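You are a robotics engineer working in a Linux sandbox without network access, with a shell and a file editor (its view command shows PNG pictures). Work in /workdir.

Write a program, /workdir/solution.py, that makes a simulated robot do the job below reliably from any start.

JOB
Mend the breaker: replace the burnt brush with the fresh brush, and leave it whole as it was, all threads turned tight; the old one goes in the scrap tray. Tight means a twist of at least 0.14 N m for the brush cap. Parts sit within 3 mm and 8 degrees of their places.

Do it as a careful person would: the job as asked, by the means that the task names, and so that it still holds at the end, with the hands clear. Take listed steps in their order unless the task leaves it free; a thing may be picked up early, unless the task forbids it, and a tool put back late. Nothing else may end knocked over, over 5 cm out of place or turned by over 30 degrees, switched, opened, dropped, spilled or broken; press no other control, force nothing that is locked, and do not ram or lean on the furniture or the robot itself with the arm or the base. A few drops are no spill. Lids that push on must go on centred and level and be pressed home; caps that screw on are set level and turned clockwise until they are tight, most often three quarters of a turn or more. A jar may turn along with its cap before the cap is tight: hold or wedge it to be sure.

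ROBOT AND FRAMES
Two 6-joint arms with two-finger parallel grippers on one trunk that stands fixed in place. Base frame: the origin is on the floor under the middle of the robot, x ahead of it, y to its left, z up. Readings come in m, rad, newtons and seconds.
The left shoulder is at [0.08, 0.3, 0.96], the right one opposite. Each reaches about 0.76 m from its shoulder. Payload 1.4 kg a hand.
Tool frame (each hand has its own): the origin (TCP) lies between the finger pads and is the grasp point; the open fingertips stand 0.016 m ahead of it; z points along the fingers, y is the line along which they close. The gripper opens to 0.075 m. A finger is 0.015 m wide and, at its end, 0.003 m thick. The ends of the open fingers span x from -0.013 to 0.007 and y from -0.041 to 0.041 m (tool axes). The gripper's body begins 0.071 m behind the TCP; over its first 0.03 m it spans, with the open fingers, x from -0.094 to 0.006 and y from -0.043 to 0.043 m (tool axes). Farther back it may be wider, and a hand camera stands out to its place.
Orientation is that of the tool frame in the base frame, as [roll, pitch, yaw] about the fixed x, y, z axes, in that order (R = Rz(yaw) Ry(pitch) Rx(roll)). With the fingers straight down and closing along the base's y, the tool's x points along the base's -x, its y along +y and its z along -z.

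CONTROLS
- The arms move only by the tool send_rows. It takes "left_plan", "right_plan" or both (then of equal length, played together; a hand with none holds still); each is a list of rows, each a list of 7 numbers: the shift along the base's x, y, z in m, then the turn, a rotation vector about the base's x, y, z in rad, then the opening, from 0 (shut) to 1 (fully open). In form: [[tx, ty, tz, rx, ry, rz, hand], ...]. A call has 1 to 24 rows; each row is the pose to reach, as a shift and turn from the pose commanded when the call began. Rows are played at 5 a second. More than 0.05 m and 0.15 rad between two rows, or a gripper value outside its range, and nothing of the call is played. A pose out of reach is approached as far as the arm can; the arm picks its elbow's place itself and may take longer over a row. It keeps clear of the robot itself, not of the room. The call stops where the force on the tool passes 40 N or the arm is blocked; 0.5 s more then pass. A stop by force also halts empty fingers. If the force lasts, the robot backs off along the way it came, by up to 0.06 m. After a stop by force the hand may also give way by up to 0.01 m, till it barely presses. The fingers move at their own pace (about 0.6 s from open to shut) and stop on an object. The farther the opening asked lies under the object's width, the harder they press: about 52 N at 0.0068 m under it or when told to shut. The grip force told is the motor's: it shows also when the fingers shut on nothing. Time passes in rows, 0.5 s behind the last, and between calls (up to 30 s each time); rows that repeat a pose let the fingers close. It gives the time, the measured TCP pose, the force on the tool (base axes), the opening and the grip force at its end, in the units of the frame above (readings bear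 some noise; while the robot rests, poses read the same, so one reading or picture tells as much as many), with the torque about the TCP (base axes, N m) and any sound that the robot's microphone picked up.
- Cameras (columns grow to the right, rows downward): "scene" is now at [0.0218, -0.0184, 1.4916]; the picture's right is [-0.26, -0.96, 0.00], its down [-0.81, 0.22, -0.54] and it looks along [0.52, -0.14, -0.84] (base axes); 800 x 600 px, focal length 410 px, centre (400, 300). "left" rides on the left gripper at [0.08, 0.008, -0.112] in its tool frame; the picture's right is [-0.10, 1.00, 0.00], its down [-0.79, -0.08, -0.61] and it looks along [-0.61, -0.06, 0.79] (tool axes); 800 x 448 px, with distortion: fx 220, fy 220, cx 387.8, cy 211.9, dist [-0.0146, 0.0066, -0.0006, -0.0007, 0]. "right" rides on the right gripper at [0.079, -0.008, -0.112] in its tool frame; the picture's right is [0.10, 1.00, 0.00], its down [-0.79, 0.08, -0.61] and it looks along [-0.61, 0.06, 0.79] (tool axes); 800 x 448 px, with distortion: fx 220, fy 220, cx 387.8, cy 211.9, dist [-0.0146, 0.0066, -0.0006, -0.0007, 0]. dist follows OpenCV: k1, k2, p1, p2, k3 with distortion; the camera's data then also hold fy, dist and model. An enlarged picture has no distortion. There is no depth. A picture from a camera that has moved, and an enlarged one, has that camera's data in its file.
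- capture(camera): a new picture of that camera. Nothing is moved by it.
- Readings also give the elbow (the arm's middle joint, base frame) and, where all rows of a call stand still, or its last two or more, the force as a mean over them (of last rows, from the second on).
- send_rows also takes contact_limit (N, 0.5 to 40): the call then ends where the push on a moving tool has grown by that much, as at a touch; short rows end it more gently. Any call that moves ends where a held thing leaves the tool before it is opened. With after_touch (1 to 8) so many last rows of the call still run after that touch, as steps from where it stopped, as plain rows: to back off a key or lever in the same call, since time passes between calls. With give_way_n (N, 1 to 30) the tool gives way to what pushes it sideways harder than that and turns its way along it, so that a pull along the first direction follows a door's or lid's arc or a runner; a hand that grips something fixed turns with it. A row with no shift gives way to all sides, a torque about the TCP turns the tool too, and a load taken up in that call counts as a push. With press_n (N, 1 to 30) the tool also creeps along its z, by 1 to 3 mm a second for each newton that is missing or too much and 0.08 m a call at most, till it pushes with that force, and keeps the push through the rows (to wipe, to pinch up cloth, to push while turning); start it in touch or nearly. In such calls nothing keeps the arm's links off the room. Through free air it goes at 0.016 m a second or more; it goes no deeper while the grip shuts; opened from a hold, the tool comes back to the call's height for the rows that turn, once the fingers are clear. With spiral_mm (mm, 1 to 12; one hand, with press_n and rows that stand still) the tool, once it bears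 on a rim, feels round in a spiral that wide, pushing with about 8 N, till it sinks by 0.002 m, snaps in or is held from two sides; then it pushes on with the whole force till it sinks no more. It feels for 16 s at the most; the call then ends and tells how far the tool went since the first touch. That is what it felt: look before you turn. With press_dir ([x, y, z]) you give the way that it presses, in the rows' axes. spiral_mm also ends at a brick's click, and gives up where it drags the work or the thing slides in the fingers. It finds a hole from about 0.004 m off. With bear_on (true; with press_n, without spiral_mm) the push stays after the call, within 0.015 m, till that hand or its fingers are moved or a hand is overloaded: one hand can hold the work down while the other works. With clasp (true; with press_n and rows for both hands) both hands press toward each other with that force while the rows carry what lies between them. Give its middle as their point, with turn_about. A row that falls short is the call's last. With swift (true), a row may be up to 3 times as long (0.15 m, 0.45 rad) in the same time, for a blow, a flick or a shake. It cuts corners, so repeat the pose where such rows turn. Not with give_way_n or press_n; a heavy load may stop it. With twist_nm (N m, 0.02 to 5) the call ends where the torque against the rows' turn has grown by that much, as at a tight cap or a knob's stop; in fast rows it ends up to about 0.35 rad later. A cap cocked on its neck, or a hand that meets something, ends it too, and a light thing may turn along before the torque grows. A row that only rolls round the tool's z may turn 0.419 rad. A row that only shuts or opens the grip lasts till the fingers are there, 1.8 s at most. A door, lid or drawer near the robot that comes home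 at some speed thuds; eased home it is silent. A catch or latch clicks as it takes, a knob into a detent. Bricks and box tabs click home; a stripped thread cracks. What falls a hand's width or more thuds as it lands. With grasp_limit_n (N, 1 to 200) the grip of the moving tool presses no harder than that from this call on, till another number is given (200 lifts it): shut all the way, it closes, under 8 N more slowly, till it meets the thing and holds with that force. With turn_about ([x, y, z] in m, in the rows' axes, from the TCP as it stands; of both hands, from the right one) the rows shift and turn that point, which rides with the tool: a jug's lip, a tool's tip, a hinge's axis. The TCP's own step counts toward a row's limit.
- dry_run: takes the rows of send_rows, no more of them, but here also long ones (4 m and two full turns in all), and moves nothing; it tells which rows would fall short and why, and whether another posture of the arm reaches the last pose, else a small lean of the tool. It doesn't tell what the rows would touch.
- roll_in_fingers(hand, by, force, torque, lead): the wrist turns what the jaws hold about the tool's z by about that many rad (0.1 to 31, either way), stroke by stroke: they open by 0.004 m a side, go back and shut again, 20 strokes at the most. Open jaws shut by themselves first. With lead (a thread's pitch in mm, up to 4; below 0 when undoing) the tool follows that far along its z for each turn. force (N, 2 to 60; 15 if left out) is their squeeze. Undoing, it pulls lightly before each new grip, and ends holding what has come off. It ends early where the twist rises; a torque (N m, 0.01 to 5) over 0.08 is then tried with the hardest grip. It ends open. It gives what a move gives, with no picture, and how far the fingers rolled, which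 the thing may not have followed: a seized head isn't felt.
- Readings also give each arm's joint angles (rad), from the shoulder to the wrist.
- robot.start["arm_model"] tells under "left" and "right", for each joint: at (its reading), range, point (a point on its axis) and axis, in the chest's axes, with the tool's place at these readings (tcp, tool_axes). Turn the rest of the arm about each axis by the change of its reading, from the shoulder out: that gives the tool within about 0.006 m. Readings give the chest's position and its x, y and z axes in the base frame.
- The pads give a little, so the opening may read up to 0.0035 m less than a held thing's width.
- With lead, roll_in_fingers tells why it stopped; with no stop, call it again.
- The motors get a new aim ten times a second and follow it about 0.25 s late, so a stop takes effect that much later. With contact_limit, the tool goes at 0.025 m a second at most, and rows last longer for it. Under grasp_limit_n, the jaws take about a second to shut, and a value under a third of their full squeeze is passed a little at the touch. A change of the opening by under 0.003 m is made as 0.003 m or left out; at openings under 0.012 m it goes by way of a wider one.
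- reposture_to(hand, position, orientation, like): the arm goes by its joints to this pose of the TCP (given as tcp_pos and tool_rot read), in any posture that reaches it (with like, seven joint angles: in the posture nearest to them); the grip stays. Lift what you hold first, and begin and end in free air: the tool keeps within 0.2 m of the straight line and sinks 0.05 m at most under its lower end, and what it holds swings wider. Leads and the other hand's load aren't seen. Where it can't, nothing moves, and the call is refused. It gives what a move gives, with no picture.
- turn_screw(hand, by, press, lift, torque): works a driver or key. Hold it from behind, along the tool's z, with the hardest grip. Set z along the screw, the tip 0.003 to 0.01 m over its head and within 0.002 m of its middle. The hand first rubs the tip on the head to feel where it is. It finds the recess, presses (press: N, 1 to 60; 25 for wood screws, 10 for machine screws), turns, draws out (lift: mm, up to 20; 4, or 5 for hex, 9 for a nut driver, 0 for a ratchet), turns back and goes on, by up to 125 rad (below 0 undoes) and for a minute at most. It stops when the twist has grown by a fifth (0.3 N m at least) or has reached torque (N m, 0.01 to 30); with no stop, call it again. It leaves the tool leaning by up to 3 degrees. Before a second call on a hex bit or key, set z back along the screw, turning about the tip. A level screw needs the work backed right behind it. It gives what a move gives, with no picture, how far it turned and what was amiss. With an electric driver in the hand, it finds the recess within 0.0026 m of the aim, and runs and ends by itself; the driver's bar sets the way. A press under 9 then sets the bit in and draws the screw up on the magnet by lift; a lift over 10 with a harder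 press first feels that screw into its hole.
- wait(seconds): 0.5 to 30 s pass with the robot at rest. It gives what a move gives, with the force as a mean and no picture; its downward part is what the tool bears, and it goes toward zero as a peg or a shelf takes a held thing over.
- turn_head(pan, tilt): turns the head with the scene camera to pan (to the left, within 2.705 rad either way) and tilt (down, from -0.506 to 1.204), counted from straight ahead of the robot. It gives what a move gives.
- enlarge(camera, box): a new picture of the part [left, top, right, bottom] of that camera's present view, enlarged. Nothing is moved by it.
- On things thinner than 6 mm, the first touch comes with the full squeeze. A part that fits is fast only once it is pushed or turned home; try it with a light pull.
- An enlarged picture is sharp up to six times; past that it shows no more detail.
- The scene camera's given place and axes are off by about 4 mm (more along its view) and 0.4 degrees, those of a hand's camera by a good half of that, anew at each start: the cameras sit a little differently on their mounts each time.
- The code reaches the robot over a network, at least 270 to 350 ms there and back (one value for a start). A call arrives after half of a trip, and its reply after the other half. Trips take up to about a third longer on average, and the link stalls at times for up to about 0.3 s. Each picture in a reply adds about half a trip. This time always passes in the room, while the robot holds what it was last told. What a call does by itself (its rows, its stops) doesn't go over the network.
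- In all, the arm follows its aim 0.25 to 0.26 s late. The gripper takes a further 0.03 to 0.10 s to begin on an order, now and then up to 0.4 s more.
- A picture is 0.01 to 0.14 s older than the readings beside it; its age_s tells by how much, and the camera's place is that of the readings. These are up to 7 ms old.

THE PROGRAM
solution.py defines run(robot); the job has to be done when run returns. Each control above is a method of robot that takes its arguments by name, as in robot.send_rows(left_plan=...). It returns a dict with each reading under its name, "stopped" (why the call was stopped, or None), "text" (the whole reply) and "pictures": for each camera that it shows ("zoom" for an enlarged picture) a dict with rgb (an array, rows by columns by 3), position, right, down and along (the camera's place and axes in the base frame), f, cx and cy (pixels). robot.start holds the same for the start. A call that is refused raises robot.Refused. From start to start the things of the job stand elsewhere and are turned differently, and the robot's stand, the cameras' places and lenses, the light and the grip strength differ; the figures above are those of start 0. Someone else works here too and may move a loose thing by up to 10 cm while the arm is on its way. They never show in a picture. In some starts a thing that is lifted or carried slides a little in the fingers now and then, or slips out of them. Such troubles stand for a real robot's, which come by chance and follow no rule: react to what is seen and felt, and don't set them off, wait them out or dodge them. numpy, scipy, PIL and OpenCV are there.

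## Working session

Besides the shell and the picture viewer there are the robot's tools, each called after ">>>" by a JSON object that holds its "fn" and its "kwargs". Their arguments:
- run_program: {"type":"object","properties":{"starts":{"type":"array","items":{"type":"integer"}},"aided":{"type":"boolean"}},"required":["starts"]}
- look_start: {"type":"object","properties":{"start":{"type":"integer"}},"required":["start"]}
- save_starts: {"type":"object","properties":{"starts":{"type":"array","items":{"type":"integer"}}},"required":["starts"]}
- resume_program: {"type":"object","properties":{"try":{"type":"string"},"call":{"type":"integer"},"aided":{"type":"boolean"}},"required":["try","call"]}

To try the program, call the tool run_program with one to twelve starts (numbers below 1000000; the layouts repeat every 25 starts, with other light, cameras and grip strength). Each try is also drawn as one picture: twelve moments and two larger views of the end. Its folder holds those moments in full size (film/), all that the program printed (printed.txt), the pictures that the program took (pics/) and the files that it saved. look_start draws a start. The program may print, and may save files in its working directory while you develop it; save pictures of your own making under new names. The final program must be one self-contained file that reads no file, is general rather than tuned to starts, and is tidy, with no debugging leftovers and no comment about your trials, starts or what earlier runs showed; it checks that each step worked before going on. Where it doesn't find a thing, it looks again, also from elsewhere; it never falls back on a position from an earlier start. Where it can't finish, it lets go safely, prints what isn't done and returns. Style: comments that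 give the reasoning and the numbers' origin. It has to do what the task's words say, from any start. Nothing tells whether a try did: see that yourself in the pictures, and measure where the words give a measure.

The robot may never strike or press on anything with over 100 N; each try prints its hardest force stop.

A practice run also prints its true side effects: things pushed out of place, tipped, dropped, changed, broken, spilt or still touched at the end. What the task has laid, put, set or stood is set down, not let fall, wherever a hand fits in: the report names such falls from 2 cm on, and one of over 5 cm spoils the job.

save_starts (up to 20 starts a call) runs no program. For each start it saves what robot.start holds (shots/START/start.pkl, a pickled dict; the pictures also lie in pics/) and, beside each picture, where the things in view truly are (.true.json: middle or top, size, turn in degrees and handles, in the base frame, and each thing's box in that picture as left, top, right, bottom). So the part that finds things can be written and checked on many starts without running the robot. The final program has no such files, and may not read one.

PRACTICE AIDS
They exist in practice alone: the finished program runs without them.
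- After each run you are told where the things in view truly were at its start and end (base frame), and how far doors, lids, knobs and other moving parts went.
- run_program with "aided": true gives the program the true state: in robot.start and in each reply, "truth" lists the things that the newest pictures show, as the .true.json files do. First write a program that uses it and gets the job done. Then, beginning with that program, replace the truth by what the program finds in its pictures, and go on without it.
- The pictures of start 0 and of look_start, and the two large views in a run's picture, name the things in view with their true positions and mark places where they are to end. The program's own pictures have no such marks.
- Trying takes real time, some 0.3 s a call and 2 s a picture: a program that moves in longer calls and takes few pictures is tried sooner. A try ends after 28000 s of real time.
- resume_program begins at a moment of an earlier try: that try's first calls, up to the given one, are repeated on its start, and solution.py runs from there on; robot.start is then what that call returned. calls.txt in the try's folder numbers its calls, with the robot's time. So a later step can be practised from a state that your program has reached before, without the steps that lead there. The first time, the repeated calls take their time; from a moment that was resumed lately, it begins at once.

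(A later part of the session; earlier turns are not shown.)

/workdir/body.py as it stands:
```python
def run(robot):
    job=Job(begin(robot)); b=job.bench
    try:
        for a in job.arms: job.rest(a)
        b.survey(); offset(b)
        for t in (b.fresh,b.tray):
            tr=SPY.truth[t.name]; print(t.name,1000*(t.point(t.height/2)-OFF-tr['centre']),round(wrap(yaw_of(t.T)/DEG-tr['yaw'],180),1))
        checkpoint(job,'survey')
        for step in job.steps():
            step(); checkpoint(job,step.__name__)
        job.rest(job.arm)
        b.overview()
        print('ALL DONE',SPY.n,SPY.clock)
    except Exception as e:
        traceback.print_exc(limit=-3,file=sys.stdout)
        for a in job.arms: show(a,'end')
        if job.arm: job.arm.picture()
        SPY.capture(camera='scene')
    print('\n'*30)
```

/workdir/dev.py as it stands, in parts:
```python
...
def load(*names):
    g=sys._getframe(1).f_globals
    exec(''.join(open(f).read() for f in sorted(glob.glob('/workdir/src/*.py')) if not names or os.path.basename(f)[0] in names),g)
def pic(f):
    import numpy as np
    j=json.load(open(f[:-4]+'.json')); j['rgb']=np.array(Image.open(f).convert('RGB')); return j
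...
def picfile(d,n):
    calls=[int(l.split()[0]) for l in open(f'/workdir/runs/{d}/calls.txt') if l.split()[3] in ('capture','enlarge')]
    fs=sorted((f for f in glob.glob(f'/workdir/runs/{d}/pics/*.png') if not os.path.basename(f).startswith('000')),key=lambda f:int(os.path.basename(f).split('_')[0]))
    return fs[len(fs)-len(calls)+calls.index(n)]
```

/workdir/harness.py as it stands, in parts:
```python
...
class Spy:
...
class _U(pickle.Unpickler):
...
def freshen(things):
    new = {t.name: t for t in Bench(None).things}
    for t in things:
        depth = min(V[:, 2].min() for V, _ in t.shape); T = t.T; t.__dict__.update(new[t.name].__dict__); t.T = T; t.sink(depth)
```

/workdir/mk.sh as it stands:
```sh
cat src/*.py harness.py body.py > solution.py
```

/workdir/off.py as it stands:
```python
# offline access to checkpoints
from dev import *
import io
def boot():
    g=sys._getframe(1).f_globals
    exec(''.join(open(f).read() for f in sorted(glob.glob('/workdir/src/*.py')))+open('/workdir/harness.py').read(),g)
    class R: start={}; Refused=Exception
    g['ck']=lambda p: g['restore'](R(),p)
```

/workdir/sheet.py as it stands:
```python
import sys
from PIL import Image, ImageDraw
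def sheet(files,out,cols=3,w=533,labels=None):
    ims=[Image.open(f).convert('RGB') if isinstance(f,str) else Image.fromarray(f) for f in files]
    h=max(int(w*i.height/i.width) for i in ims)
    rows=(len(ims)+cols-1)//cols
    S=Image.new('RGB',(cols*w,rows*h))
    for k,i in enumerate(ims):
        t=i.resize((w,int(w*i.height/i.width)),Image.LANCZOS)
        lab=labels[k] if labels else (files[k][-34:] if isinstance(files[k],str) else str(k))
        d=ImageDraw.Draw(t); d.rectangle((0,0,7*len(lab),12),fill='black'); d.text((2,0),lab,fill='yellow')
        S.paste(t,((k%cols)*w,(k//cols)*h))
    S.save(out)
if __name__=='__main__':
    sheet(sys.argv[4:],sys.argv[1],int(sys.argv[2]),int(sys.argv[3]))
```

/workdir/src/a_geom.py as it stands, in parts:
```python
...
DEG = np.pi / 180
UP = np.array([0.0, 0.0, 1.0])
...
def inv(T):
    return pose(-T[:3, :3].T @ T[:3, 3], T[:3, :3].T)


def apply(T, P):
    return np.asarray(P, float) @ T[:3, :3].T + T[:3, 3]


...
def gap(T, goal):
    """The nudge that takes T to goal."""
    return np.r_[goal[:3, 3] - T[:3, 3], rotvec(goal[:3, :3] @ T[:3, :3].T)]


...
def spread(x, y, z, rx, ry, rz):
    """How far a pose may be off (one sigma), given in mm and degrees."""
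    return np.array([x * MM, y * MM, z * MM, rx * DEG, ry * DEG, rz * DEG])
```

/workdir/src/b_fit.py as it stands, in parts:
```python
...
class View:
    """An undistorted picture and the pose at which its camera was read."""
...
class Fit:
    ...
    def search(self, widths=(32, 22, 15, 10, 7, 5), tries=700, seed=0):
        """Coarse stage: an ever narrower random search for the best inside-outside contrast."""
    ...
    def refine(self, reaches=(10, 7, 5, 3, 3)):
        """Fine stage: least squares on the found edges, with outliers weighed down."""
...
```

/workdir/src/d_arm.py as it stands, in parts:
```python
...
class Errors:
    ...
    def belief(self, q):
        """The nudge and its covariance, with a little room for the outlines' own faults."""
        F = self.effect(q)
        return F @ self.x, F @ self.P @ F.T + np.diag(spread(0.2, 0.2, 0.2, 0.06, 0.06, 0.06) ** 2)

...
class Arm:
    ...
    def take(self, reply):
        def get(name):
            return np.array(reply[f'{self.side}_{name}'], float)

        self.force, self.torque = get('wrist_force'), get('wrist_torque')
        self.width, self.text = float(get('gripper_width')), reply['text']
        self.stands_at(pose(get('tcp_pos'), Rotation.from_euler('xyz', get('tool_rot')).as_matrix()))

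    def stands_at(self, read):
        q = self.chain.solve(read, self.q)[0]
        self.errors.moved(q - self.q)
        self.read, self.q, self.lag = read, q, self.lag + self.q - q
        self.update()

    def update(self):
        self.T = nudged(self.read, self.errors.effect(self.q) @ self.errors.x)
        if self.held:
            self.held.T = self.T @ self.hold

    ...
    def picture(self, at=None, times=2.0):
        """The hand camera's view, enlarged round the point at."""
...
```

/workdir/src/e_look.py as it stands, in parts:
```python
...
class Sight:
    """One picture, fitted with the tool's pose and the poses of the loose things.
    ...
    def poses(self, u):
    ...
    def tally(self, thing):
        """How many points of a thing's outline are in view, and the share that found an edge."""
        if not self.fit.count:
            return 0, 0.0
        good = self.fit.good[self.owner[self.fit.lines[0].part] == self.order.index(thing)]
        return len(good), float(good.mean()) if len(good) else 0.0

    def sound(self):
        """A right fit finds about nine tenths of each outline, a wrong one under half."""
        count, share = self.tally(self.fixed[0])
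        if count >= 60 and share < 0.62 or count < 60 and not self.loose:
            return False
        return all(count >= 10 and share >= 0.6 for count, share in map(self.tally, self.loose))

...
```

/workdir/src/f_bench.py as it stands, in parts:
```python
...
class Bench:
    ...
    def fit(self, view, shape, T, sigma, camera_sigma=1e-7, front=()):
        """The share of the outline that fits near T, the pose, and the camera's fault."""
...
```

View /workdir/tmp.png

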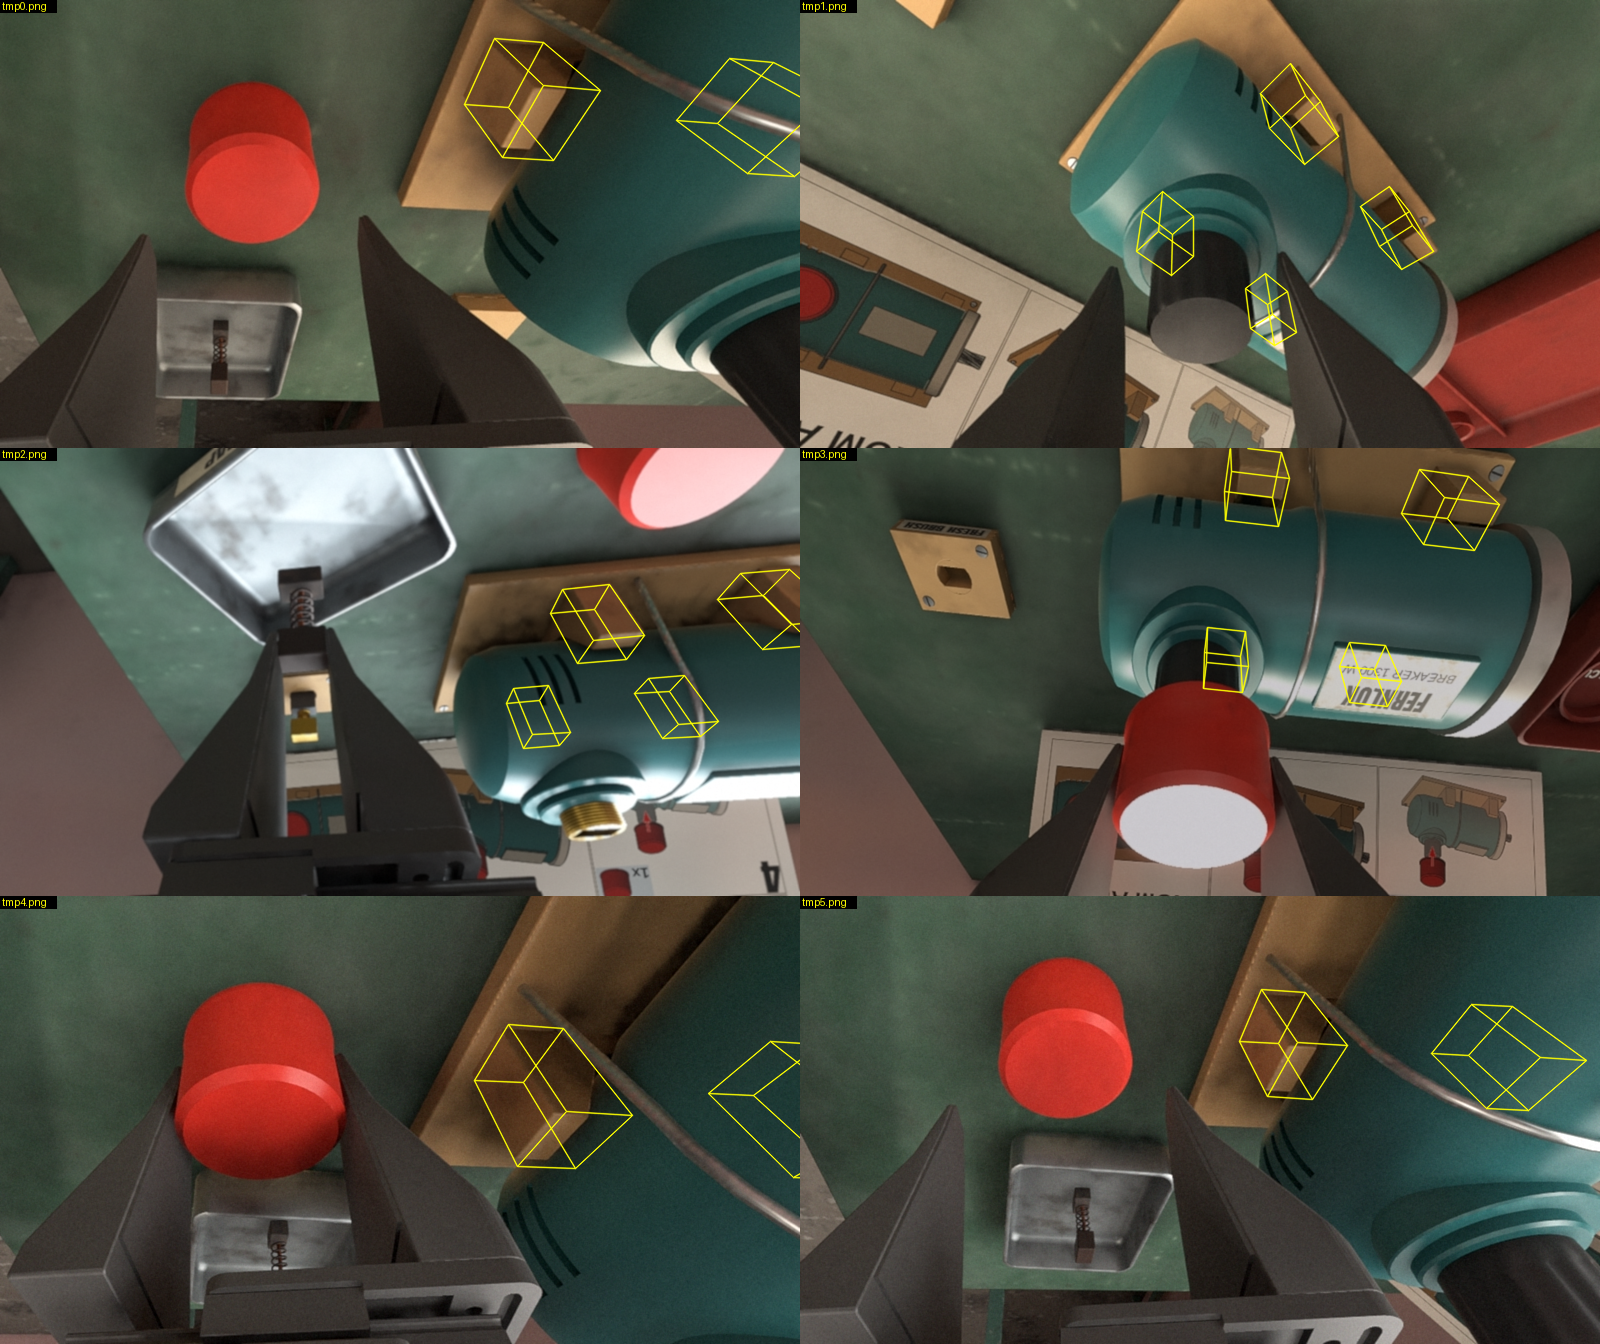

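```bash
cd /workdir; sed -i 's/if count >= 60 and share < 0.62/if count >= 60 and share < 0.52/' src/e_look.py; sed -i "s/print('\\\\n'\*30)/print('.'*3000)/" body.py; tail -2 body.py; sh mk.sh
```

```text
        SPY.capture(camera='scene')
    print('.'*3000)
```

>>> {"fn": "run_program", "kwargs": {"starts": [0,3,5,6,7,8,10,11], "aided": true}}

```text
start 0: the program ran to its end; ended at 553 s after 325 calls; force stops 0; side effects: none; picture: runs/026_start0/film.png
truly, at the start (base frame, m): fresh brush middle [0.435, -0.08, 0.765], turned -81.0 degrees; brush cover middle [0.393, 0.055, 0.866], turned -81.0 degrees; scrap top [0.288, -0.063, 0.744], turned -75.0 degrees; red tray middle [0.276, 0.376, 0.758], turned -81.0 degrees; scrap tray middle [0.288, -0.063, 0.754], turned -75.0 degrees; brush leaflet middle [0.622, 0.11, 0.873], turned -85.0 degrees
truly, at the end (base frame, m): fresh brush middle [0.393, 0.056, 0.854], turned -83.0 degrees; brush cover middle [0.393, 0.055, 0.866], turned -12.0 degrees; burnt brush middle [0.285, -0.062, 0.766], turned -41.0 degrees; scrap top [0.288, -0.063, 0.744], turned -75.0 degrees; red tray middle [0.276, 0.376, 0.758], turned -81.0 degrees; scrap tray middle [0.288, -0.063, 0.754], turned -75.0 degrees
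................................................................................................................................................................................................................................................................................................................................................................................................................................................................................................................................................................................................................................................................................................................................................................................................................................................................................................................................................................................................................................................................................................................................................................................................................................................................................................................................................................................................................................................................................................................................................................................................................................................................................................................................................................................................................................................................................................................................................................................................................................................................................................................................................................................................................................................................................................................................................................................................................................................................................................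...................................................................................................

start 3: the program ran to its end; ended at 518 s after 306 calls; force stops 0; side effects: none; picture: runs/026_start3/film.png
truly, at the start (base frame, m): fresh brush middle [0.485, 0.02, 0.765], turned -81.0 degrees; brush cover middle [0.443, 0.155, 0.866], turned -81.0 degrees; scrap top [0.307, 0.156, 0.744], turned -46.0 degrees; scrap tray middle [0.307, 0.156, 0.754], turned -46.0 degrees; red tray middle [0.326, 0.476, 0.758], turned -81.0 degrees; brush leaflet middle [0.633, 0.28, 0.873], turned -89.0 degrees
truly, at the end (base frame, m): fresh brush middle [0.443, 0.155, 0.854], turned -81.0 degrees; brush cover middle [0.443, 0.155, 0.866], turned -81.0 degrees; burnt brush middle [0.309, 0.153, 0.766], turned -81.0 degrees; scrap top [0.307, 0.156, 0.744], turned -46.0 degrees; red tray middle [0.326, 0.476, 0.758], turned -81.0 degrees; scrap tray middle [0.307, 0.156, 0.754], turned -46.0 degrees; brush leaflet middle [0.633, 0.28, 0.873], turned -89.0 degrees
....................................................................................................................................................................................................................................................................................................................................................................................................................................................................................................................................................................................................................................................................................................................................................................................................................................................................................................................................................................................................................................................................................................................................................................................................................................................................................................................................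...............................................................................................................................................................................................................................................................................................................................................................................................................................................................................................................................................................................................................................................................................................................................................................................................................................................................................................................................................................................................................................................................................................................................................................................................................................................................

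start 5: the program ran to its end; ended at 281 s after 171 calls; force stops 0; side effects: none; picture: runs/026_start5/film.png
truly, at the start (base frame, m): fresh brush middle [0.485, -0.08, 0.765], turned -81.0 degrees; brush cover middle [0.443, 0.055, 0.866], turned -81.0 degrees; scrap top [0.32, -0.104, 0.744], turned -76.0 degrees; red tray middle [0.326, 0.376, 0.758], turned -81.0 degrees; scrap tray middle [0.32, -0.104, 0.754], turned -76.0 degrees; brush leaflet middle [0.644, 0.163, 0.873], turned -79.0 degrees
truly, at the end (base frame, m): fresh brush middle [0.485, -0.08, 0.765], turned -81.0 degrees; brush cap middle [0.29, 0.087, 0.755], turned -98.0 degrees; brush cover middle [0.323, 0.012, 0.76], turned -161.0 degrees; burnt brush middle [0.322, -0.103, 0.766], turned -82.0 degrees; scrap top [0.32, -0.104, 0.744], turned -76.0 degrees; scrap tray middle [0.32, -0.104, 0.754], turned -76.0 degrees; brush leaflet middle [0.644, 0.163, 0.873], turned -79.0 degrees
.....................................................................................................................................................................................................................................................................................................................................................................................................................................................................................................................................................................................................................................................................................................................................................................................................................................................................................................................................................................................................................................................................................................................................................................................................................................................................................................................................................................................................................................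..............................................................................................................................................................................................................................................................................................................................................................................................................................................................................................................................................................................................................................................................................................................................................................................................................................................................................................................................................................................................................................................................................................................................................................

start 6: the program ran to its end; ended at 599 s after 344 calls; force stops 0; side effects: none; picture: runs/026_start6/film.png
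truly, at the start (base frame, m): fresh brush middle [0.485, -0.13, 0.765], turned -81.0 degrees; brush cover middle [0.443, 0.005, 0.866], turned -81.0 degrees; scrap top [0.324, -0.061, 0.744], turned 76.0 degrees; red tray middle [0.326, 0.326, 0.758], turned -81.0 degrees; scrap tray middle [0.324, -0.061, 0.754], turned 76.0 degrees; brush leaflet middle [0.684, 0.065, 0.873], turned -77.0 degrees
truly, at the end (base frame, m): fresh brush middle [0.443, 0.006, 0.854], turned -81.0 degrees; brush cover middle [0.443, 0.005, 0.866], turned 149.0 degrees; burnt brush middle [0.324, -0.062, 0.766], turned -52.0 degrees; scrap top [0.324, -0.061, 0.744], turned 76.0 degrees; red tray middle [0.326, 0.326, 0.758], turned -81.0 degrees; scrap tray middle [0.324, -0.061, 0.754], turned 76.0 degrees
.................................................................................................................................................................................................................................................................................................................................................................................................................................................................................................................................................................................................................................................................................................................................................................................................................................................................................................................................................................................................................................................................................................................................................................................................................................................................................................................................................................................................................................................................................................................................................................................................................................................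..................................................................................................................................................................................................................................................................................................................................................................................................................................................................................................................................................................................................................................................................................................................................................................................................................................................................................................................................................

start 7: the program ran to its end; ended at 369 s after 232 calls; force stops 0; side effects: br new is still touched; picture: runs/026_start7/film.png
truly, at the start (base frame, m): fresh brush middle [0.485, -0.13, 0.765], turned -81.0 degrees; brush cover middle [0.443, 0.005, 0.866], turned -81.0 degrees; scrap top [0.33, -0.149, 0.744], turned -73.0 degrees; red tray middle [0.326, 0.326, 0.758], turned -81.0 degrees; scrap tray middle [0.33, -0.149, 0.754], turned -73.0 degrees; brush leaflet middle [0.627, 0.129, 0.873], turned -94.0 degrees
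truly, at the end (base frame, m): fresh brush middle [0.441, 0.004, 0.889], turned -80.0 degrees; brush cap middle [0.286, 0.058, 0.755], turned -115.0 degrees; brush cover middle [0.316, -0.036, 0.76], turned -152.0 degrees; burnt brush middle [0.331, -0.153, 0.766], turned -112.0 degrees; scrap top [0.33, -0.149, 0.744], turned -73.0 degrees; brush leaflet middle [0.627, 0.129, 0.873], turned -94.0 degrees; scrap tray middle [0.33, -0.149, 0.754], turned -73.0 degrees; red tray middle [0.326, 0.326, 0.758], turned -81.0 degrees
.......................................................................................................................................................................................................................................................................................................................................................................................................................................................................................................................................................................................................................................................................................................................................................................................................................................................................................................................................................................................................................................................................................................................................................................................................................................................................................................................................................................................................................................................................................................................................................................................................................................................................................................................................................................................................................................................................................................................................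............................................................................................................................................................................................................................................................................................................................................................................................................................................................................................................................................................................................................................................................

start 8: the program ran to its end; ended at 568 s after 335 calls; force stops 0; side effects: none; picture: runs/026_start8/film.png
truly, at the start (base frame, m): fresh brush middle [0.535, -0.03, 0.765], turned -81.0 degrees; brush cover middle [0.493, 0.105, 0.866], turned -81.0 degrees; scrap top [0.427, -0.035, 0.744], turned -26.0 degrees; red tray middle [0.376, 0.426, 0.758], turned -81.0 degrees; scrap tray middle [0.427, -0.035, 0.754], turned -26.0 degrees; brush leaflet middle [0.725, 0.201, 0.873], turned -78.0 degrees
truly, at the end (base frame, m): fresh brush middle [0.493, 0.105, 0.854], turned -81.0 degrees; brush cover middle [0.493, 0.105, 0.866], turned -81.0 degrees; burnt brush middle [0.427, -0.035, 0.766], turned -81.0 degrees; scrap top [0.427, -0.035, 0.744], turned -26.0 degrees; red tray middle [0.376, 0.426, 0.758], turned -81.0 degrees
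................................................................................................................................................................................................................................................................................................................................................................................................................................................................................................................................................................................................................................................................................................................................................................................................................................................................................................................................................................................................................................................................................................................................................................................................................................................................................................................................................................................................................................................................................................................................................................................................................................................................................................................................................................................................................................................................................................................................................................................................................................................................................................................................................................................................................................................................................................................................................................................................................................................................................................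...................................................................................................

start 10: the program ran to its end; ended at 600 s after 342 calls; force stops 0; side effects: none; picture: runs/026_start10/film.png
truly, at the start (base frame, m): fresh brush middle [0.485, -0.08, 0.765], turned -81.0 degrees; brush cover middle [0.443, 0.055, 0.866], turned -81.0 degrees; scrap top [0.291, 0.047, 0.744], turned 129.0 degrees; red tray middle [0.326, 0.376, 0.758], turned -81.0 degrees; scrap tray middle [0.291, 0.047, 0.754], turned 129.0 degrees; brush leaflet middle [0.696, 0.122, 0.873], turned -75.0 degrees
truly, at the end (base frame, m): fresh brush middle [0.443, 0.054, 0.854], turned -81.0 degrees; brush cover middle [0.443, 0.055, 0.866], turned -71.0 degrees; burnt brush middle [0.291, 0.045, 0.766], turned -42.0 degrees; scrap top [0.291, 0.047, 0.744], turned 129.0 degrees; red tray middle [0.326, 0.376, 0.758], turned -81.0 degrees
................................................................................................................................................................................................................................................................................................................................................................................................................................................................................................................................................................................................................................................................................................................................................................................................................................................................................................................................................................................................................................................................................................................................................................................................................................................................................................................................................................................................................................................................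...................................................................................................................................................................................................................................................................................................................................................................................................................................................................................................................................................................................................................................................................................................................................................................................................................................................................................................................................................................................................................................................................................................................................

start 11: the program ran to its end; ended at 360 s after 215 calls; force stops 0; side effects: none; picture: runs/026_start11/film.png
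truly, at the start (base frame, m): fresh brush middle [0.485, -0.13, 0.765], turned -81.0 degrees; brush cover middle [0.443, 0.005, 0.866], turned -81.0 degrees; scrap top [0.314, -0.073, 0.744], turned 156.0 degrees; red tray middle [0.326, 0.326, 0.758], turned -81.0 degrees; scrap tray middle [0.314, -0.073, 0.754], turned 156.0 degrees; brush leaflet middle [0.682, 0.089, 0.873], turned -67.0 degrees
truly, at the end (base frame, m): fresh brush middle [0.443, 0.005, 0.854], turned -82.0 degrees; brush cap middle [0.288, 0.134, 0.755], turned -124.0 degrees; brush cover middle [0.304, 0.043, 0.76], turned -161.0 degrees; burnt brush middle [0.317, -0.079, 0.766], turned -143.0 degrees; scrap top [0.314, -0.073, 0.744], turned 156.0 degrees; red tray middle [0.326, 0.326, 0.758], turned -81.0 degrees; scrap tray middle [0.314, -0.073, 0.754], turned 156.0 degrees; brush leaflet middle [0.682, 0.089, 0.873], turned -67.0 degrees
...........................................................................................................................................................................................................................................................................................................................................................................................................................................................................................................................................................................................................................................................................................................................................................................................................................................................................................................................................................................................................................................................................................................................................................................................................................................................................................................................................................................................................................................................................................................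........................................................................................................................................................................................................................................................................................................................................................................................................................................................................................................................................................................................................................................................................................................................................................................................................................................................................................................................................................................................................................................................................................
```

```bash
cd /workdir; for k in 5 7 11; do echo "=== $k"; grep -v '^\.\.\.' runs/026_start$k/printed.txt | tail -22 | cut -c1-260 | grep -v '^    \|File'; done; grep -h MOVED runs/026*/printed.txt; grep -c unsound runs/026*/printed.txt
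```

```text
=== 5
   [140] NOTE ["stopped in row 13 (left hand): the force on the tool changed by as much as was asked; the commanded pose now lies on the row's line, as far along as the tool got"]
   [141] NOTE ["stopped in row 2 (left hand): the force on the tool changed by as much as was asked; the commanded pose now lies on the row's line, as far along as the tool got"]
=== checkpoint unscrew_cap at call 143 t=247
plan scrap the burnt brush left 15 1.0
   [146] look left d=[-0.6 -0.3 -0.1][-0.   0.1 -0. ] [('motor', 401, 0.83), ('burnt brush', 31, 0.94)] burnt brush moved [-0.  -0.   0.1][0.  0.  0.8] vs truth [-0. -0. -0.] tilt 0.0/0 yaw -80/-81.0
   [149] look left d=[0.1 0.1 0.3][-0. -0.  0.] [('motor', 398, 0.82), ('burnt brush', 35, 0.89)] burnt brush moved [-0.  -0.  -0.1][ 0.  -0.   0.6] vs truth [-0.1 -0.1 -0.2] tilt 0.0/0 yaw -79/-81.0
   [159] look left d=[ 0.   0.4 -0.1][ 0. -0.  0.] [('motor', 379, 0.83), ('burnt brush', 15, 1.0)] burnt brush moved [ 0.   0.  -0.1][ 0.   0.  -0.3] vs truth [-0.1 -0.1 -0.2] tilt 0.0/0 yaw -80/-81.0
   [163] look left d=[-0.6  0.6 -1.6][0.2 0.  0. ] [('motor', 187, 0.92), ('scrap tray', 100, 0.89)] scrap tray moved [ 0.4 -0.6  0.2][0.  0.  0.2] vs truth [ 0.7 -1.7  0.2] tilt 0.0/0 yaw 105/-76.0
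   [164] look left d=[-0.   0.   0.1][-0.  0.  0.] [('motor', 188, 0.93), ('burnt brush', 66, 0.76)] burnt brush moved [ 0.5  0.1 -0.1][ 0.2 -0.6 -0.2] vs truth [ 0.3 -2.  -0.1] tilt 0.7/0 yaw -81/-82.0
=== checkpoint scrap_burnt_brush at call 168 t=279
plan fit the fresh brush right 30 1.0
Traceback (most recent call last):
Refused: row 4 steps farther than a row can; nothing moved
[168] end t=279 left p=[ 314.1 -102.4  834.3] head 9.7 lean 14.3 F=[-0.6  0.1 -0.4] T=[-4.  0.  1.] w=37.0 lag=[  0.4   8.7 -43.3  24.    1.3   1.1]
[168] end t=279 right p=[ 321.3 -429.7  989.2] head -9.9 lean 15.1 F=[ 2.  -1.   0.8] T=[ 0.  5. -6.] w=75.1 lag=[-0.2 -0.7  0.6 -0.3 -0.4 -0.4]
=== 7
   [208] look right d=[1.8 1.  2.8][ 0.3 -0.2 -0.1] [('motor', 446, 0.85), ('fresh brush', 64, 0.84)] fresh brush moved [2.4 1.4 2.8][ 0.4 -0.9 -0.2] vs truth [ 1.2  0.4 -5.1] tilt 11.5/5 yaw 100/-80.0
   [217] NOTE ["stopped in row 2 (right hand): the force on the tool changed by as much as was asked; the commanded pose now lies on the row's line, as far along as the tool got"]
   lowered [ 7.   5.6 26.7] [-1.5  0.2 -0.3]
   [219] unsound [('motor', 429, 0.18), ('fresh brush', 63, 0.81)]
   [219] look right d=[3.4 1.5 5.1][ 0.6 -0.5 -0.1] [('motor', 447, 0.88), ('fresh brush', 63, 0.81)] fresh brush moved [4.1 2.2 5.1][ 0.7 -0.8 -0.2] vs truth [ 3.8  2.3 -3.5] tilt 7.0/5 yaw 99/-80.0
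   [228] NOTE ["stopped in row 3 (right hand): the force on the tool changed by as much as was asked; the commanded pose now lies on the row's line, as far along as the tool got"]
   lowered [ 7.2  4.8 31.9] [2.2 1.3 2.7]
   [230] unsound [('motor', 456, 0.1), ('fresh brush', 64, 0.75)]
   [230] unsound [('motor', 458, 0.11), ('fresh brush', 64, 0.75)]
   [230] unsound [('motor', 440, 0.05), ('fresh brush', 64, 0.77)]
Traceback (most recent call last):
<run_path>.Missing: the fresh brush is not in the hand as it was taken
[230] end t=366 left p=[318.6 430.1 989.7] head 9.9 lean 15.3 F=[-1.  -1.1 -1.1] T=[ 1. -6.  1.] w=36.9 lag=[-0.2  0.8 -0.9  0.6 -0.3 -0.3]
[230] end t=366 right p=[448.1   8.9 920.4] head 10.0 lean 15.1 F=[2.9 1.2 1.9] T=[-2.  0. -4.] w=15.9 lag=[ 0.2  1.1 -1.8  1.2 -0.1 -0. ]
=== 11
   [197] look right d=[-0.8 -0.6 -1.5][-0.1  0.1 -0.1] [('motor', 428, 0.89), ('fresh brush', 65, 1.0)] fresh brush moved [ 0.2 -0.6 -1.5][-0.2 -1.  -0.1] vs truth [ 0.7  0.3 -0.2] tilt 0.7/1 yaw 99/-82.0
   [200] look right d=[-0.   0.2  0.1][0. 0. 0.] [('motor', 429, 0.91), ('fresh brush', 65, 0.97)] fresh brush moved [-0.4  0.  -0. ][-0.3  0.9 -0.1] vs truth [ 1.2  0.  -0.9] tilt 0.8/1 yaw 99/-82.0
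   lowered [ 0.7  0.8 -0.3] [1.9 1.2 2.9]
   [207] look right d=[-0.3  0.1  0.1][0.  0.1 0. ] [('motor', 419, 0.89), ('fresh brush', 34, 0.88)] fresh brush moved [-0.   0.2  0.1][-0.  -0.  -0.7] vs truth [-0.   0.2 -0.1] tilt 0.0/0 yaw -82/-82.0
=== checkpoint fit_fresh_brush at call 207 t=349
plan screw the cap on right 20 1.0
   [211] look right d=[ 0.6 -2.   0.3][-0.3 -0.2 -0. ] [('motor', 209, 0.75), ('cap', 88, 0.97)] cap moved [0.2 2.  0.1][ 0.1  0.  -0. ] vs truth [-1.1  0.5  0.1] tilt 0.1/0 yaw -171/-124.0
   [213] unsound [('motor', 150, 0.49), ('cap', 94, 0.96)]
   [213] unsound [('motor', 150, 0.49), ('cap', 94, 0.96)]
   [213] unsound [('motor', 149, 0.5), ('cap', 94, 0.96)]
Traceback (most recent call last):
<run_path>.Missing: the cap is not where it was
[213] end t=358 left p=[322.4 428.5 991. ] head 10.1 lean 15.5 F=[-1.5 -0.8 -1.6] T=[ 3. -2.  1.] w=37.0 lag=[-0.4  0.6 -0.6  0.6 -0.5 -0.7]
[213] end t=358 right p=[269.6 129.5 792.4] head 79.3 lean 20.0 F=[-0.2 -1.7  1.5] T=[-1.  0. -2.] w=53.8 lag=[ 0.3  0.4  0.9 -0.7 -0.4  0.6]
runs/026_start0/printed.txt:0
runs/026_start10/printed.txt:0
runs/026_start11/printed.txt:3
runs/026_start3/printed.txt:2
runs/026_start5/printed.txt:0
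runs/026_start6/printed.txt:0
runs/026_start7/printed.txt:9
runs/026_start8/printed.txt:8
```

```bash
cd /workdir; grep -v '^\.\.\.' runs/026_start7/printed.txt | sed -n '/plan fit the fresh/,$p' | cut -c1-280 | head -24; grep -B12 Refused runs/026_start5/printed.txt | cut -c1-160; python3 sheet.py tmp.png 2 800 $(ls runs/026_start7/fit_0{19,20,21}*ok.jpg | tail -5) runs/026_start11/fit_0213_bad.jpg
```

```text
plan fit the fresh brush right 20 1.0
   [179] look right d=[-4.4 15.   4.6][ 2.6 -4.   1.8] [('motor', 149, 0.99)]
   [180] look right d=[-1.3  0.  -0.2][ 0.  -0.5 -0.1] [('motor', 345, 0.94)]
   [182] look right d=[-2.3 -1.9  1.3][ 0.  -0.2  0. ] [('motor', 314, 0.79), ('fresh brush', 48, 0.98), ('block', 80, 1.0)] fresh brush moved [ 0.5 -0.1  0. ][-0.   0.  -0.2] vs truth [ 0.5  0.  -0.1] tilt 0.0/0 yaw 99/-81.0 block moved [ 0.8 -0.1 -0. ][-0.   0.   0.1]
   [184] look right d=[-0.3 -0.3  0. ][-0.  -0.1 -0. ] [('motor', 257, 0.73), ('fresh brush', 55, 0.95), ('block', 87, 1.0)] fresh brush moved [-0.1 -0.1  0. ][-0.   0.   0.7] vs truth [ 0.4 -0.1 -0.1] tilt 0.1/0 yaw 100/-81.0 block moved [ 0.1 -0.  -0. ][-0.  0. -0.]
   [188] look right d=[-0.   0.1 -0.1][-0. -0. -0.] [('motor', 216, 0.71), ('fresh brush', 36, 1.0), ('block', 87, 1.0)] fresh brush moved [ 0.3 -0.1  0.1][-0.   0.   0.3] vs truth [ 0.7 -0.2 -0. ] tilt 0.1/1 yaw 100/-81.0 block moved [0.2 0.  0. ][ 0. -0.  0.]
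   [192] unsound [('motor', 434, 0.12), ('fresh brush', 67, 0.99)]
   [192] unsound [('motor', 440, 0.14), ('fresh brush', 67, 0.99)]
   [192] look right d=[-6.5 -4.3 -8.3][-0.8  0.9  0. ] [('motor', 390, 0.87), ('fresh brush', 68, 0.78)] fresh brush moved [-13.5  -5.9 -12. ][-1.8  5.3  0.1] vs truth [-4.4 -0.4 -3.6] tilt 4.1/0 yaw 99/-81.0
   [194] unsound [('motor', 394, 0.22), ('fresh brush', 66, 0.65)]
   [194] unsound [('motor', 391, 0.23), ('fresh brush', 66, 0.65)]
   [194] look right d=[3.6 2.8 6. ][ 0.5 -0.4 -0.2] [('motor', 399, 0.87), ('fresh brush', 63, 0.75)] fresh brush moved [15.1  4.8  5.8][  2.7 -14.2  -0.6] vs truth [ 1.3 -0.1 -5.6] tilt 13.4/4 yaw 99/-81.0
   [203] NOTE ["stopped in row 3 (right hand): the force on the tool changed by as much as was asked; the commanded pose now lies on the row's line, as far along as the tool got"]
   [204] NOTE ["stopped in row 2 (right hand): the force on the tool changed by as much as was asked; the commanded pose now lies on the row's line, as far along as the tool got"]
   [205] NOTE ["stopped in row 2 (right hand): the force on the tool changed by as much as was asked; the commanded pose now lies on the row's line, as far along as the tool got"]
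   [206] NOTE ["stopped in row 2 (right hand): the force on the tool changed by as much as was asked; the commanded pose now lies on the row's line, as far along as the tool got"]
   lowered [29.2 21.7 12.4] [-2.2 -1.8 -1.2]
   [208] look right d=[1.8 1.  2.8][ 0.3 -0.2 -0.1] [('motor', 446, 0.85), ('fresh brush', 64, 0.84)] fresh brush moved [2.4 1.4 2.8][ 0.4 -0.9 -0.2] vs truth [ 1.2  0.4 -5.1] tilt 11.5/5 yaw 100/-80.0
   [217] NOTE ["stopped in row 2 (right hand): the force on the tool changed by as much as was asked; the commanded pose now lies on the row's line, as far along as the tool got"]
   lowered [ 7.   5.6 26.7] [-1.5  0.2 -0.3]
   [219] unsound [('motor', 429, 0.18), ('fresh brush', 63, 0.81)]
   [219] look right d=[3.4 1.5 5.1][ 0.6 -0.5 -0.1] [('motor', 447, 0.88), ('fresh brush', 63, 0.81)] fresh brush moved [4.1 2.2 5.1][ 0.7 -0.8 -0.2] vs truth [ 3.8  2.3 -3.5] tilt 7.0/5 yaw 99/-80.0
   [228] NOTE ["stopped in row 3 (right hand): the force on the tool changed by as much as was asked; the commanded pose now lies on the row's line, as far along as the tool got"]
   lowered [ 7.2  4.8 31.9] [2.2 1.3 2.7]
   [159] look left d=[ 0.   0.4 -0.1][ 0. -0.  0.] [('motor', 379, 0.83), ('burnt brush', 15, 1.0)] burnt brush moved [ 0.   0.  -0.1][ 0.   0.  -0.3] vs truth 
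   [163] look left d=[-0.6  0.6 -1.6][0.2 0.  0. ] [('motor', 187, 0.92), ('scrap tray', 100, 0.89)] scrap tray moved [ 0.4 -0.6  0.2][0.  0.  0.2] vs truth [ 0
   [164] look left d=[-0.   0.   0.1][-0.  0.  0.] [('motor', 188, 0.93), ('burnt brush', 66, 0.76)] burnt brush moved [ 0.5  0.1 -0.1][ 0.2 -0.6 -0.2] vs truth
=== checkpoint scrap_burnt_brush at call 168 t=279
plan fit the fresh brush right 30 1.0
Traceback (most recent call last):
  File "solution.py", line 1379, in call
    r = f(**kw); s.n += 1; s.note(r)
Refused: row 4 steps farther than a row can; nothing moved
```

View /workdir/tmp.png

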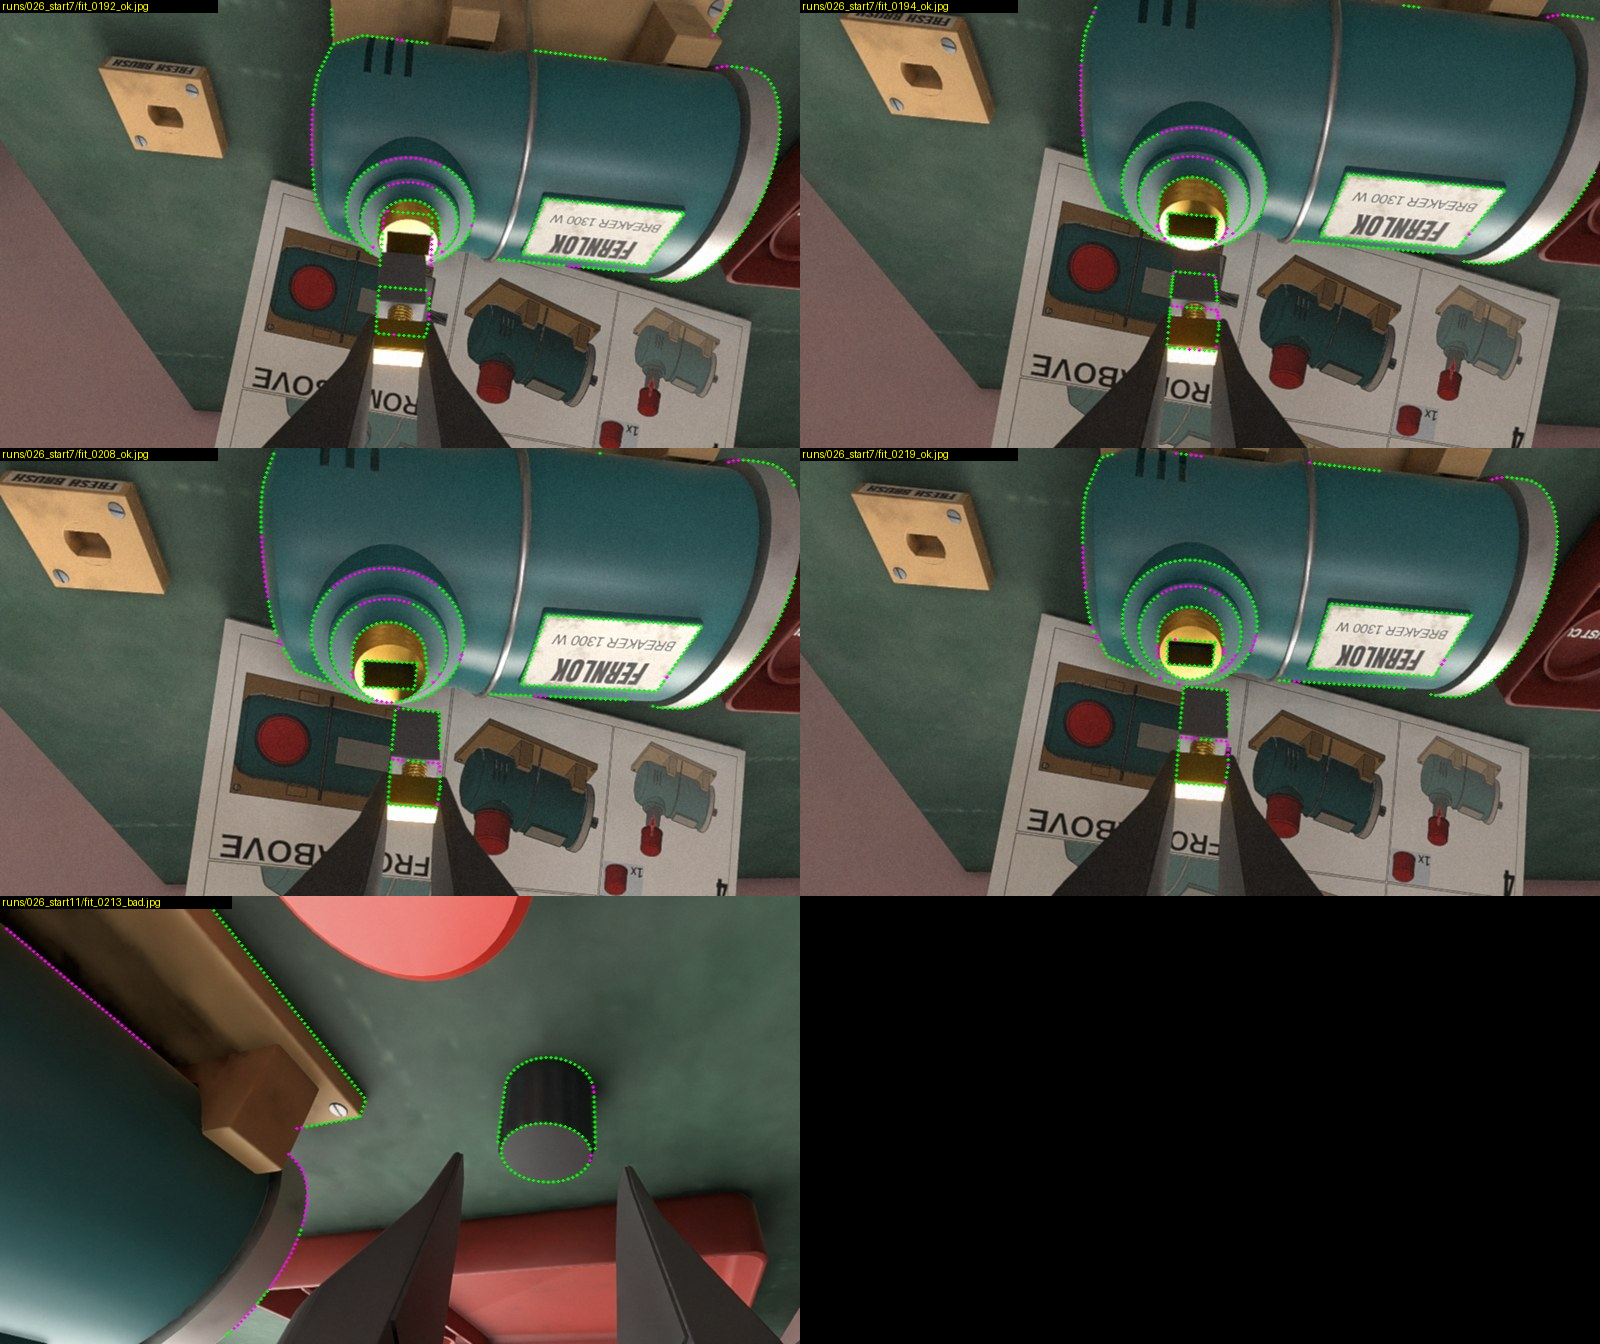

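```bash
cd /workdir; cat >> off.py <<'E'
def looks(d): return [int(f[-8:-4]) for f in sorted(glob.glob(f'/workdir/runs/{d}/look_*.pkl'))]
def getlook(g,d,n):
    arm,things,fixed,loose,off,truth=g['_U'](open(f'/workdir/runs/{d}/look_{n:04d}.pkl','rb')).load(); g['freshen'](things); arm.update()
    return arm,g['View'](pic(picfile(d,n))),things,fixed,loose,off,truth
E
cat > t4.py <<'E'
from off import *
boot()
d='026_start7'
for n in looks(d):
    if n<175: continue
    arm,v,things,fixed,loose,off,truth=getlook(globals(),d,n)
    m,c=arm.errors.belief(arm.q)
    arm.errors.P[24:,24:]+=np.diag(spread(6,6,6,.6,.6,.6)**2)
    s=Sight(arm,v,things,fixed,{}); s.fit.search((32,22,15,10,7,5)).refine()
    e=gap(arm.read,s.poses(s.fit.x)[s.hand])
    print(n,'q',arm.q/DEG,'pred',1000*m[:3],m[3:]/DEG,'sd',1000*np.sqrt(np.diag(c)[:3]),'found',1000*e[:3],e[3:]/DEG,s.tally(fixed[0]))
E
python3 t4.py; sed -n '186,195p' runs/026_start7/calls.txt; cat $(python3 -c "from dev import *; print(picfile('026_start7',192)[:-4])").json | head -c 900
```

```text
179 q [40.  38.1 59.8 73.2 92.7 16. ] pred [ 0.5 -0.5  0. ] [ 0.   0.  -0.1] sd [12.6 13.4 11.3] found [-4.1 14.5  4.6] [ 2.5 -4.1  1.7] (150, 0.9933333333333333)
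180 q [40.  38.1 59.8 73.2 92.7 16. ] pred [-3.9 14.4  4.6] [ 2.6 -4.   1.7] sd [1.5 1.1 0.9] found [-5.4 14.5  4.4] [ 2.6 -4.6  1.6] (344, 0.938953488372093)
182 q [20.6 41.  81.1 43.9 93.7 12.8] pred [-0.3 11.4  6.5] [ 0.9 -5.1  1.7] sd [3.3 3.1 2. ] found [-2.9  9.3  7.8] [ 1.  -5.5  1.7] (314, 0.8089171974522293)
184 q [20.7 44.4 84.  37.6 93.4 12.8] pred [-2.1  9.   7.9] [ 0.9 -5.4  1.7] sd [1.  0.8 0.8] found [-3.7  8.   9.7] [ 0.6 -5.8  1.5] (259, 0.7683397683397684)
188 q [20.8 46.5 84.3 35.2 93.  12. ] pred [-1.9  7.8  7.9] [ 0.9 -5.4  1.6] sd [0.7 0.7 0.6] found [-3.2  7.1  9.2] [ 0.7 -5.8  1.4] (218, 0.8348623853211009)
192 q [37.8 46.4 50.5 69.3 98.6 28.9] pred [-5.2 13.6  7.5] [ 2.3 -4.7  1.5] sd [1.3 1.2 1.4] found [-11.8   9.   -1.1] [ 1.5 -3.6  1.6] (410, 0.8682926829268293)
194 q [ 38.   44.6  58.4  60.5 100.1  28.5] pred [-10.4  10.4   1.1] [ 1.5 -3.8  1.5] sd [0.8 0.7 0.7] found [-6.8 13.3  7.7] [ 2.1 -4.5  1.4] (380, 0.8657894736842106)
208 q [35.6 50.6 48.4 65.8 93.  27.5] pred [-8.2 11.   3.5] [ 1.8 -4.5  1.6] sd [1.1 1.  1.1] found [-6.4 12.   6.4] [ 2.  -4.9  1.5] (445, 0.849438202247191)
219 q [35.5 60.3 26.6 83.2 92.9 27.5] pred [-10.7  11.2   1.9] [ 2.  -4.5  1.8] sd [1.2 1.1 1.1] found [-8.4 12.4  7.4] [ 2.8 -5.7  1.7] (438, 0.865296803652968)
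230 q [35.6 60.5 27.3 82.4 93.  27.3] pred [-7.7 11.7  5.1] [ 2.3 -4.7  1.5] sd [1. 1. 1.] found [-18.    4.2  -5.2] [ 1.6 -4.   1.6] (443, 0.871331828442438)
186 308.1 s send_rows
187 309.2 s send_rows
188 309.5 s enlarge
189 312.6 s send_rows
190 314.8 s send_rows
191 316.0 s send_rows
192 316.3 s enlarge
193 318.2 s send_rows
194 318.5 s enlarge
195 320.8 s send_rows
{"position": [0.3385, -0.028, 1.014], "right": [-0.2269, 0.9731, -0.0405], "down": [0.5672, 0.1658, 0.8067], "along": [0.7917, 0.16, -0.5896], "f": 436.6, "cx": 410.7, "cy": 373.3, "age_s": 0.046}
```

View /workdir/runs/026_start7/film.png

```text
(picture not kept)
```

```bash
cd /workdir; cp body.py body_full.py; cat > body.py <<'E'
def run(robot):
    global SPY
    SPY=Spy(robot,191)
    arm,things,fixed,loose,off,truth=_U(open('/workdir/runs/026_start7/look_0192.pkl','rb')).load(); freshen(things)
    arm.robot=SPY; arm.lens=View(pickle.load(open('/workdir/shots/7/start.pkl','rb'))['pictures']['right'])
    print('pic192 read',1000*arm.read[:3,3],arm.q/DEG)
    arm.take(robot.start); print('191 read',1000*arm.read[:3,3],arm.q/DEG, np.array(robot.start['right_joint angles'])/DEG)
    vs=[]
    for i in range(5):
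        v=arm.picture(apply(arm.T,UP*.03),2.0); vs.append((v,SPY.clock))
    for v,t in vs:
        arm.stands_at(v.read@inv(arm.given_mount))
        arm.errors.P[24:,24:]+=np.diag(spread(6,6,6,.6,.6,.6)**2)
        s=Sight(arm,v,things,fixed,{}); s.fit.search((32,22,15,10,7,5)).refine()
        e=gap(arm.read,s.poses(s.fit.x)[s.hand]); print(t,1000*arm.read[:3,3],arm.q/DEG,1000*e[:3],e[3:]/DEG)
E
sh mk.sh
```

```text
(no output)
```

>>> {"fn": "resume_program", "kwargs": {"try": "026_start7", "call": 191, "aided": true}}

```text
start 7: the program ran to its end; ended at 319 s after 5 calls; force stops 0; side effects: br new is still touched; picture: runs/027_start7/film.png
truly, at the start (base frame, m): fresh brush middle [0.485, -0.13, 0.765], turned -81.0 degrees; brush cover middle [0.443, 0.005, 0.866], turned -81.0 degrees; scrap top [0.33, -0.149, 0.744], turned -73.0 degrees; red tray middle [0.326, 0.326, 0.758], turned -81.0 degrees; scrap tray middle [0.33, -0.149, 0.754], turned -73.0 degrees; brush leaflet middle [0.627, 0.129, 0.873], turned -94.0 degrees
truly, at the end (base frame, m): fresh brush middle [0.442, 0.006, 0.911], turned -81.0 degrees; brush cap middle [0.286, 0.058, 0.755], turned -115.0 degrees; brush cover middle [0.316, -0.036, 0.76], turned -152.0 degrees; burnt brush middle [0.331, -0.153, 0.766], turned -112.0 degrees; scrap top [0.33, -0.149, 0.744], turned -73.0 degrees; brush leaflet middle [0.627, 0.129, 0.873], turned -94.0 degrees; red tray middle [0.326, 0.326, 0.758], turned -81.0 degrees; scrap tray middle [0.33, -0.149, 0.754], turned -73.0 degrees
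pic192 read [443.7  -7.9 928.9] [37.8 46.4 50.5 69.3 98.6 28.9]
191 read [445.9  -6.1 926.7] [37.8 47.5 49.  69.8 98.7 29. ] [37.8 47.6  0.  48.7 70.  98.7 28.9]
316.0 [443.1  -8.1 928.6] [37.8 46.3 50.6 69.3 98.6 28.9] [-11.3   9.2  -0.5] [ 1.6 -3.8  1.5]
316.0 [442.9  -8.1 929.9] [37.8 46.3 50.3 69.6 98.6 28.9] [-6.8 12.8  6.4] [ 2.2 -4.6  1.4]
316.0 [442.9  -8.1 929.9] [37.8 46.3 50.3 69.6 98.6 28.9] [-6.8 12.9  6.5] [ 2.2 -4.6  1.4]
316.0 [443.   -8.1 930. ] [37.8 46.3 50.3 69.6 98.6 28.9] [-6.8 12.9  6.5] [ 2.2 -4.6  1.4]
316.0 [443.1  -8.1 930. ] [37.8 46.3 50.3 69.6 98.6 28.9] [-6.9 13.   6.5] [ 2.2 -4.6  1.4]
```

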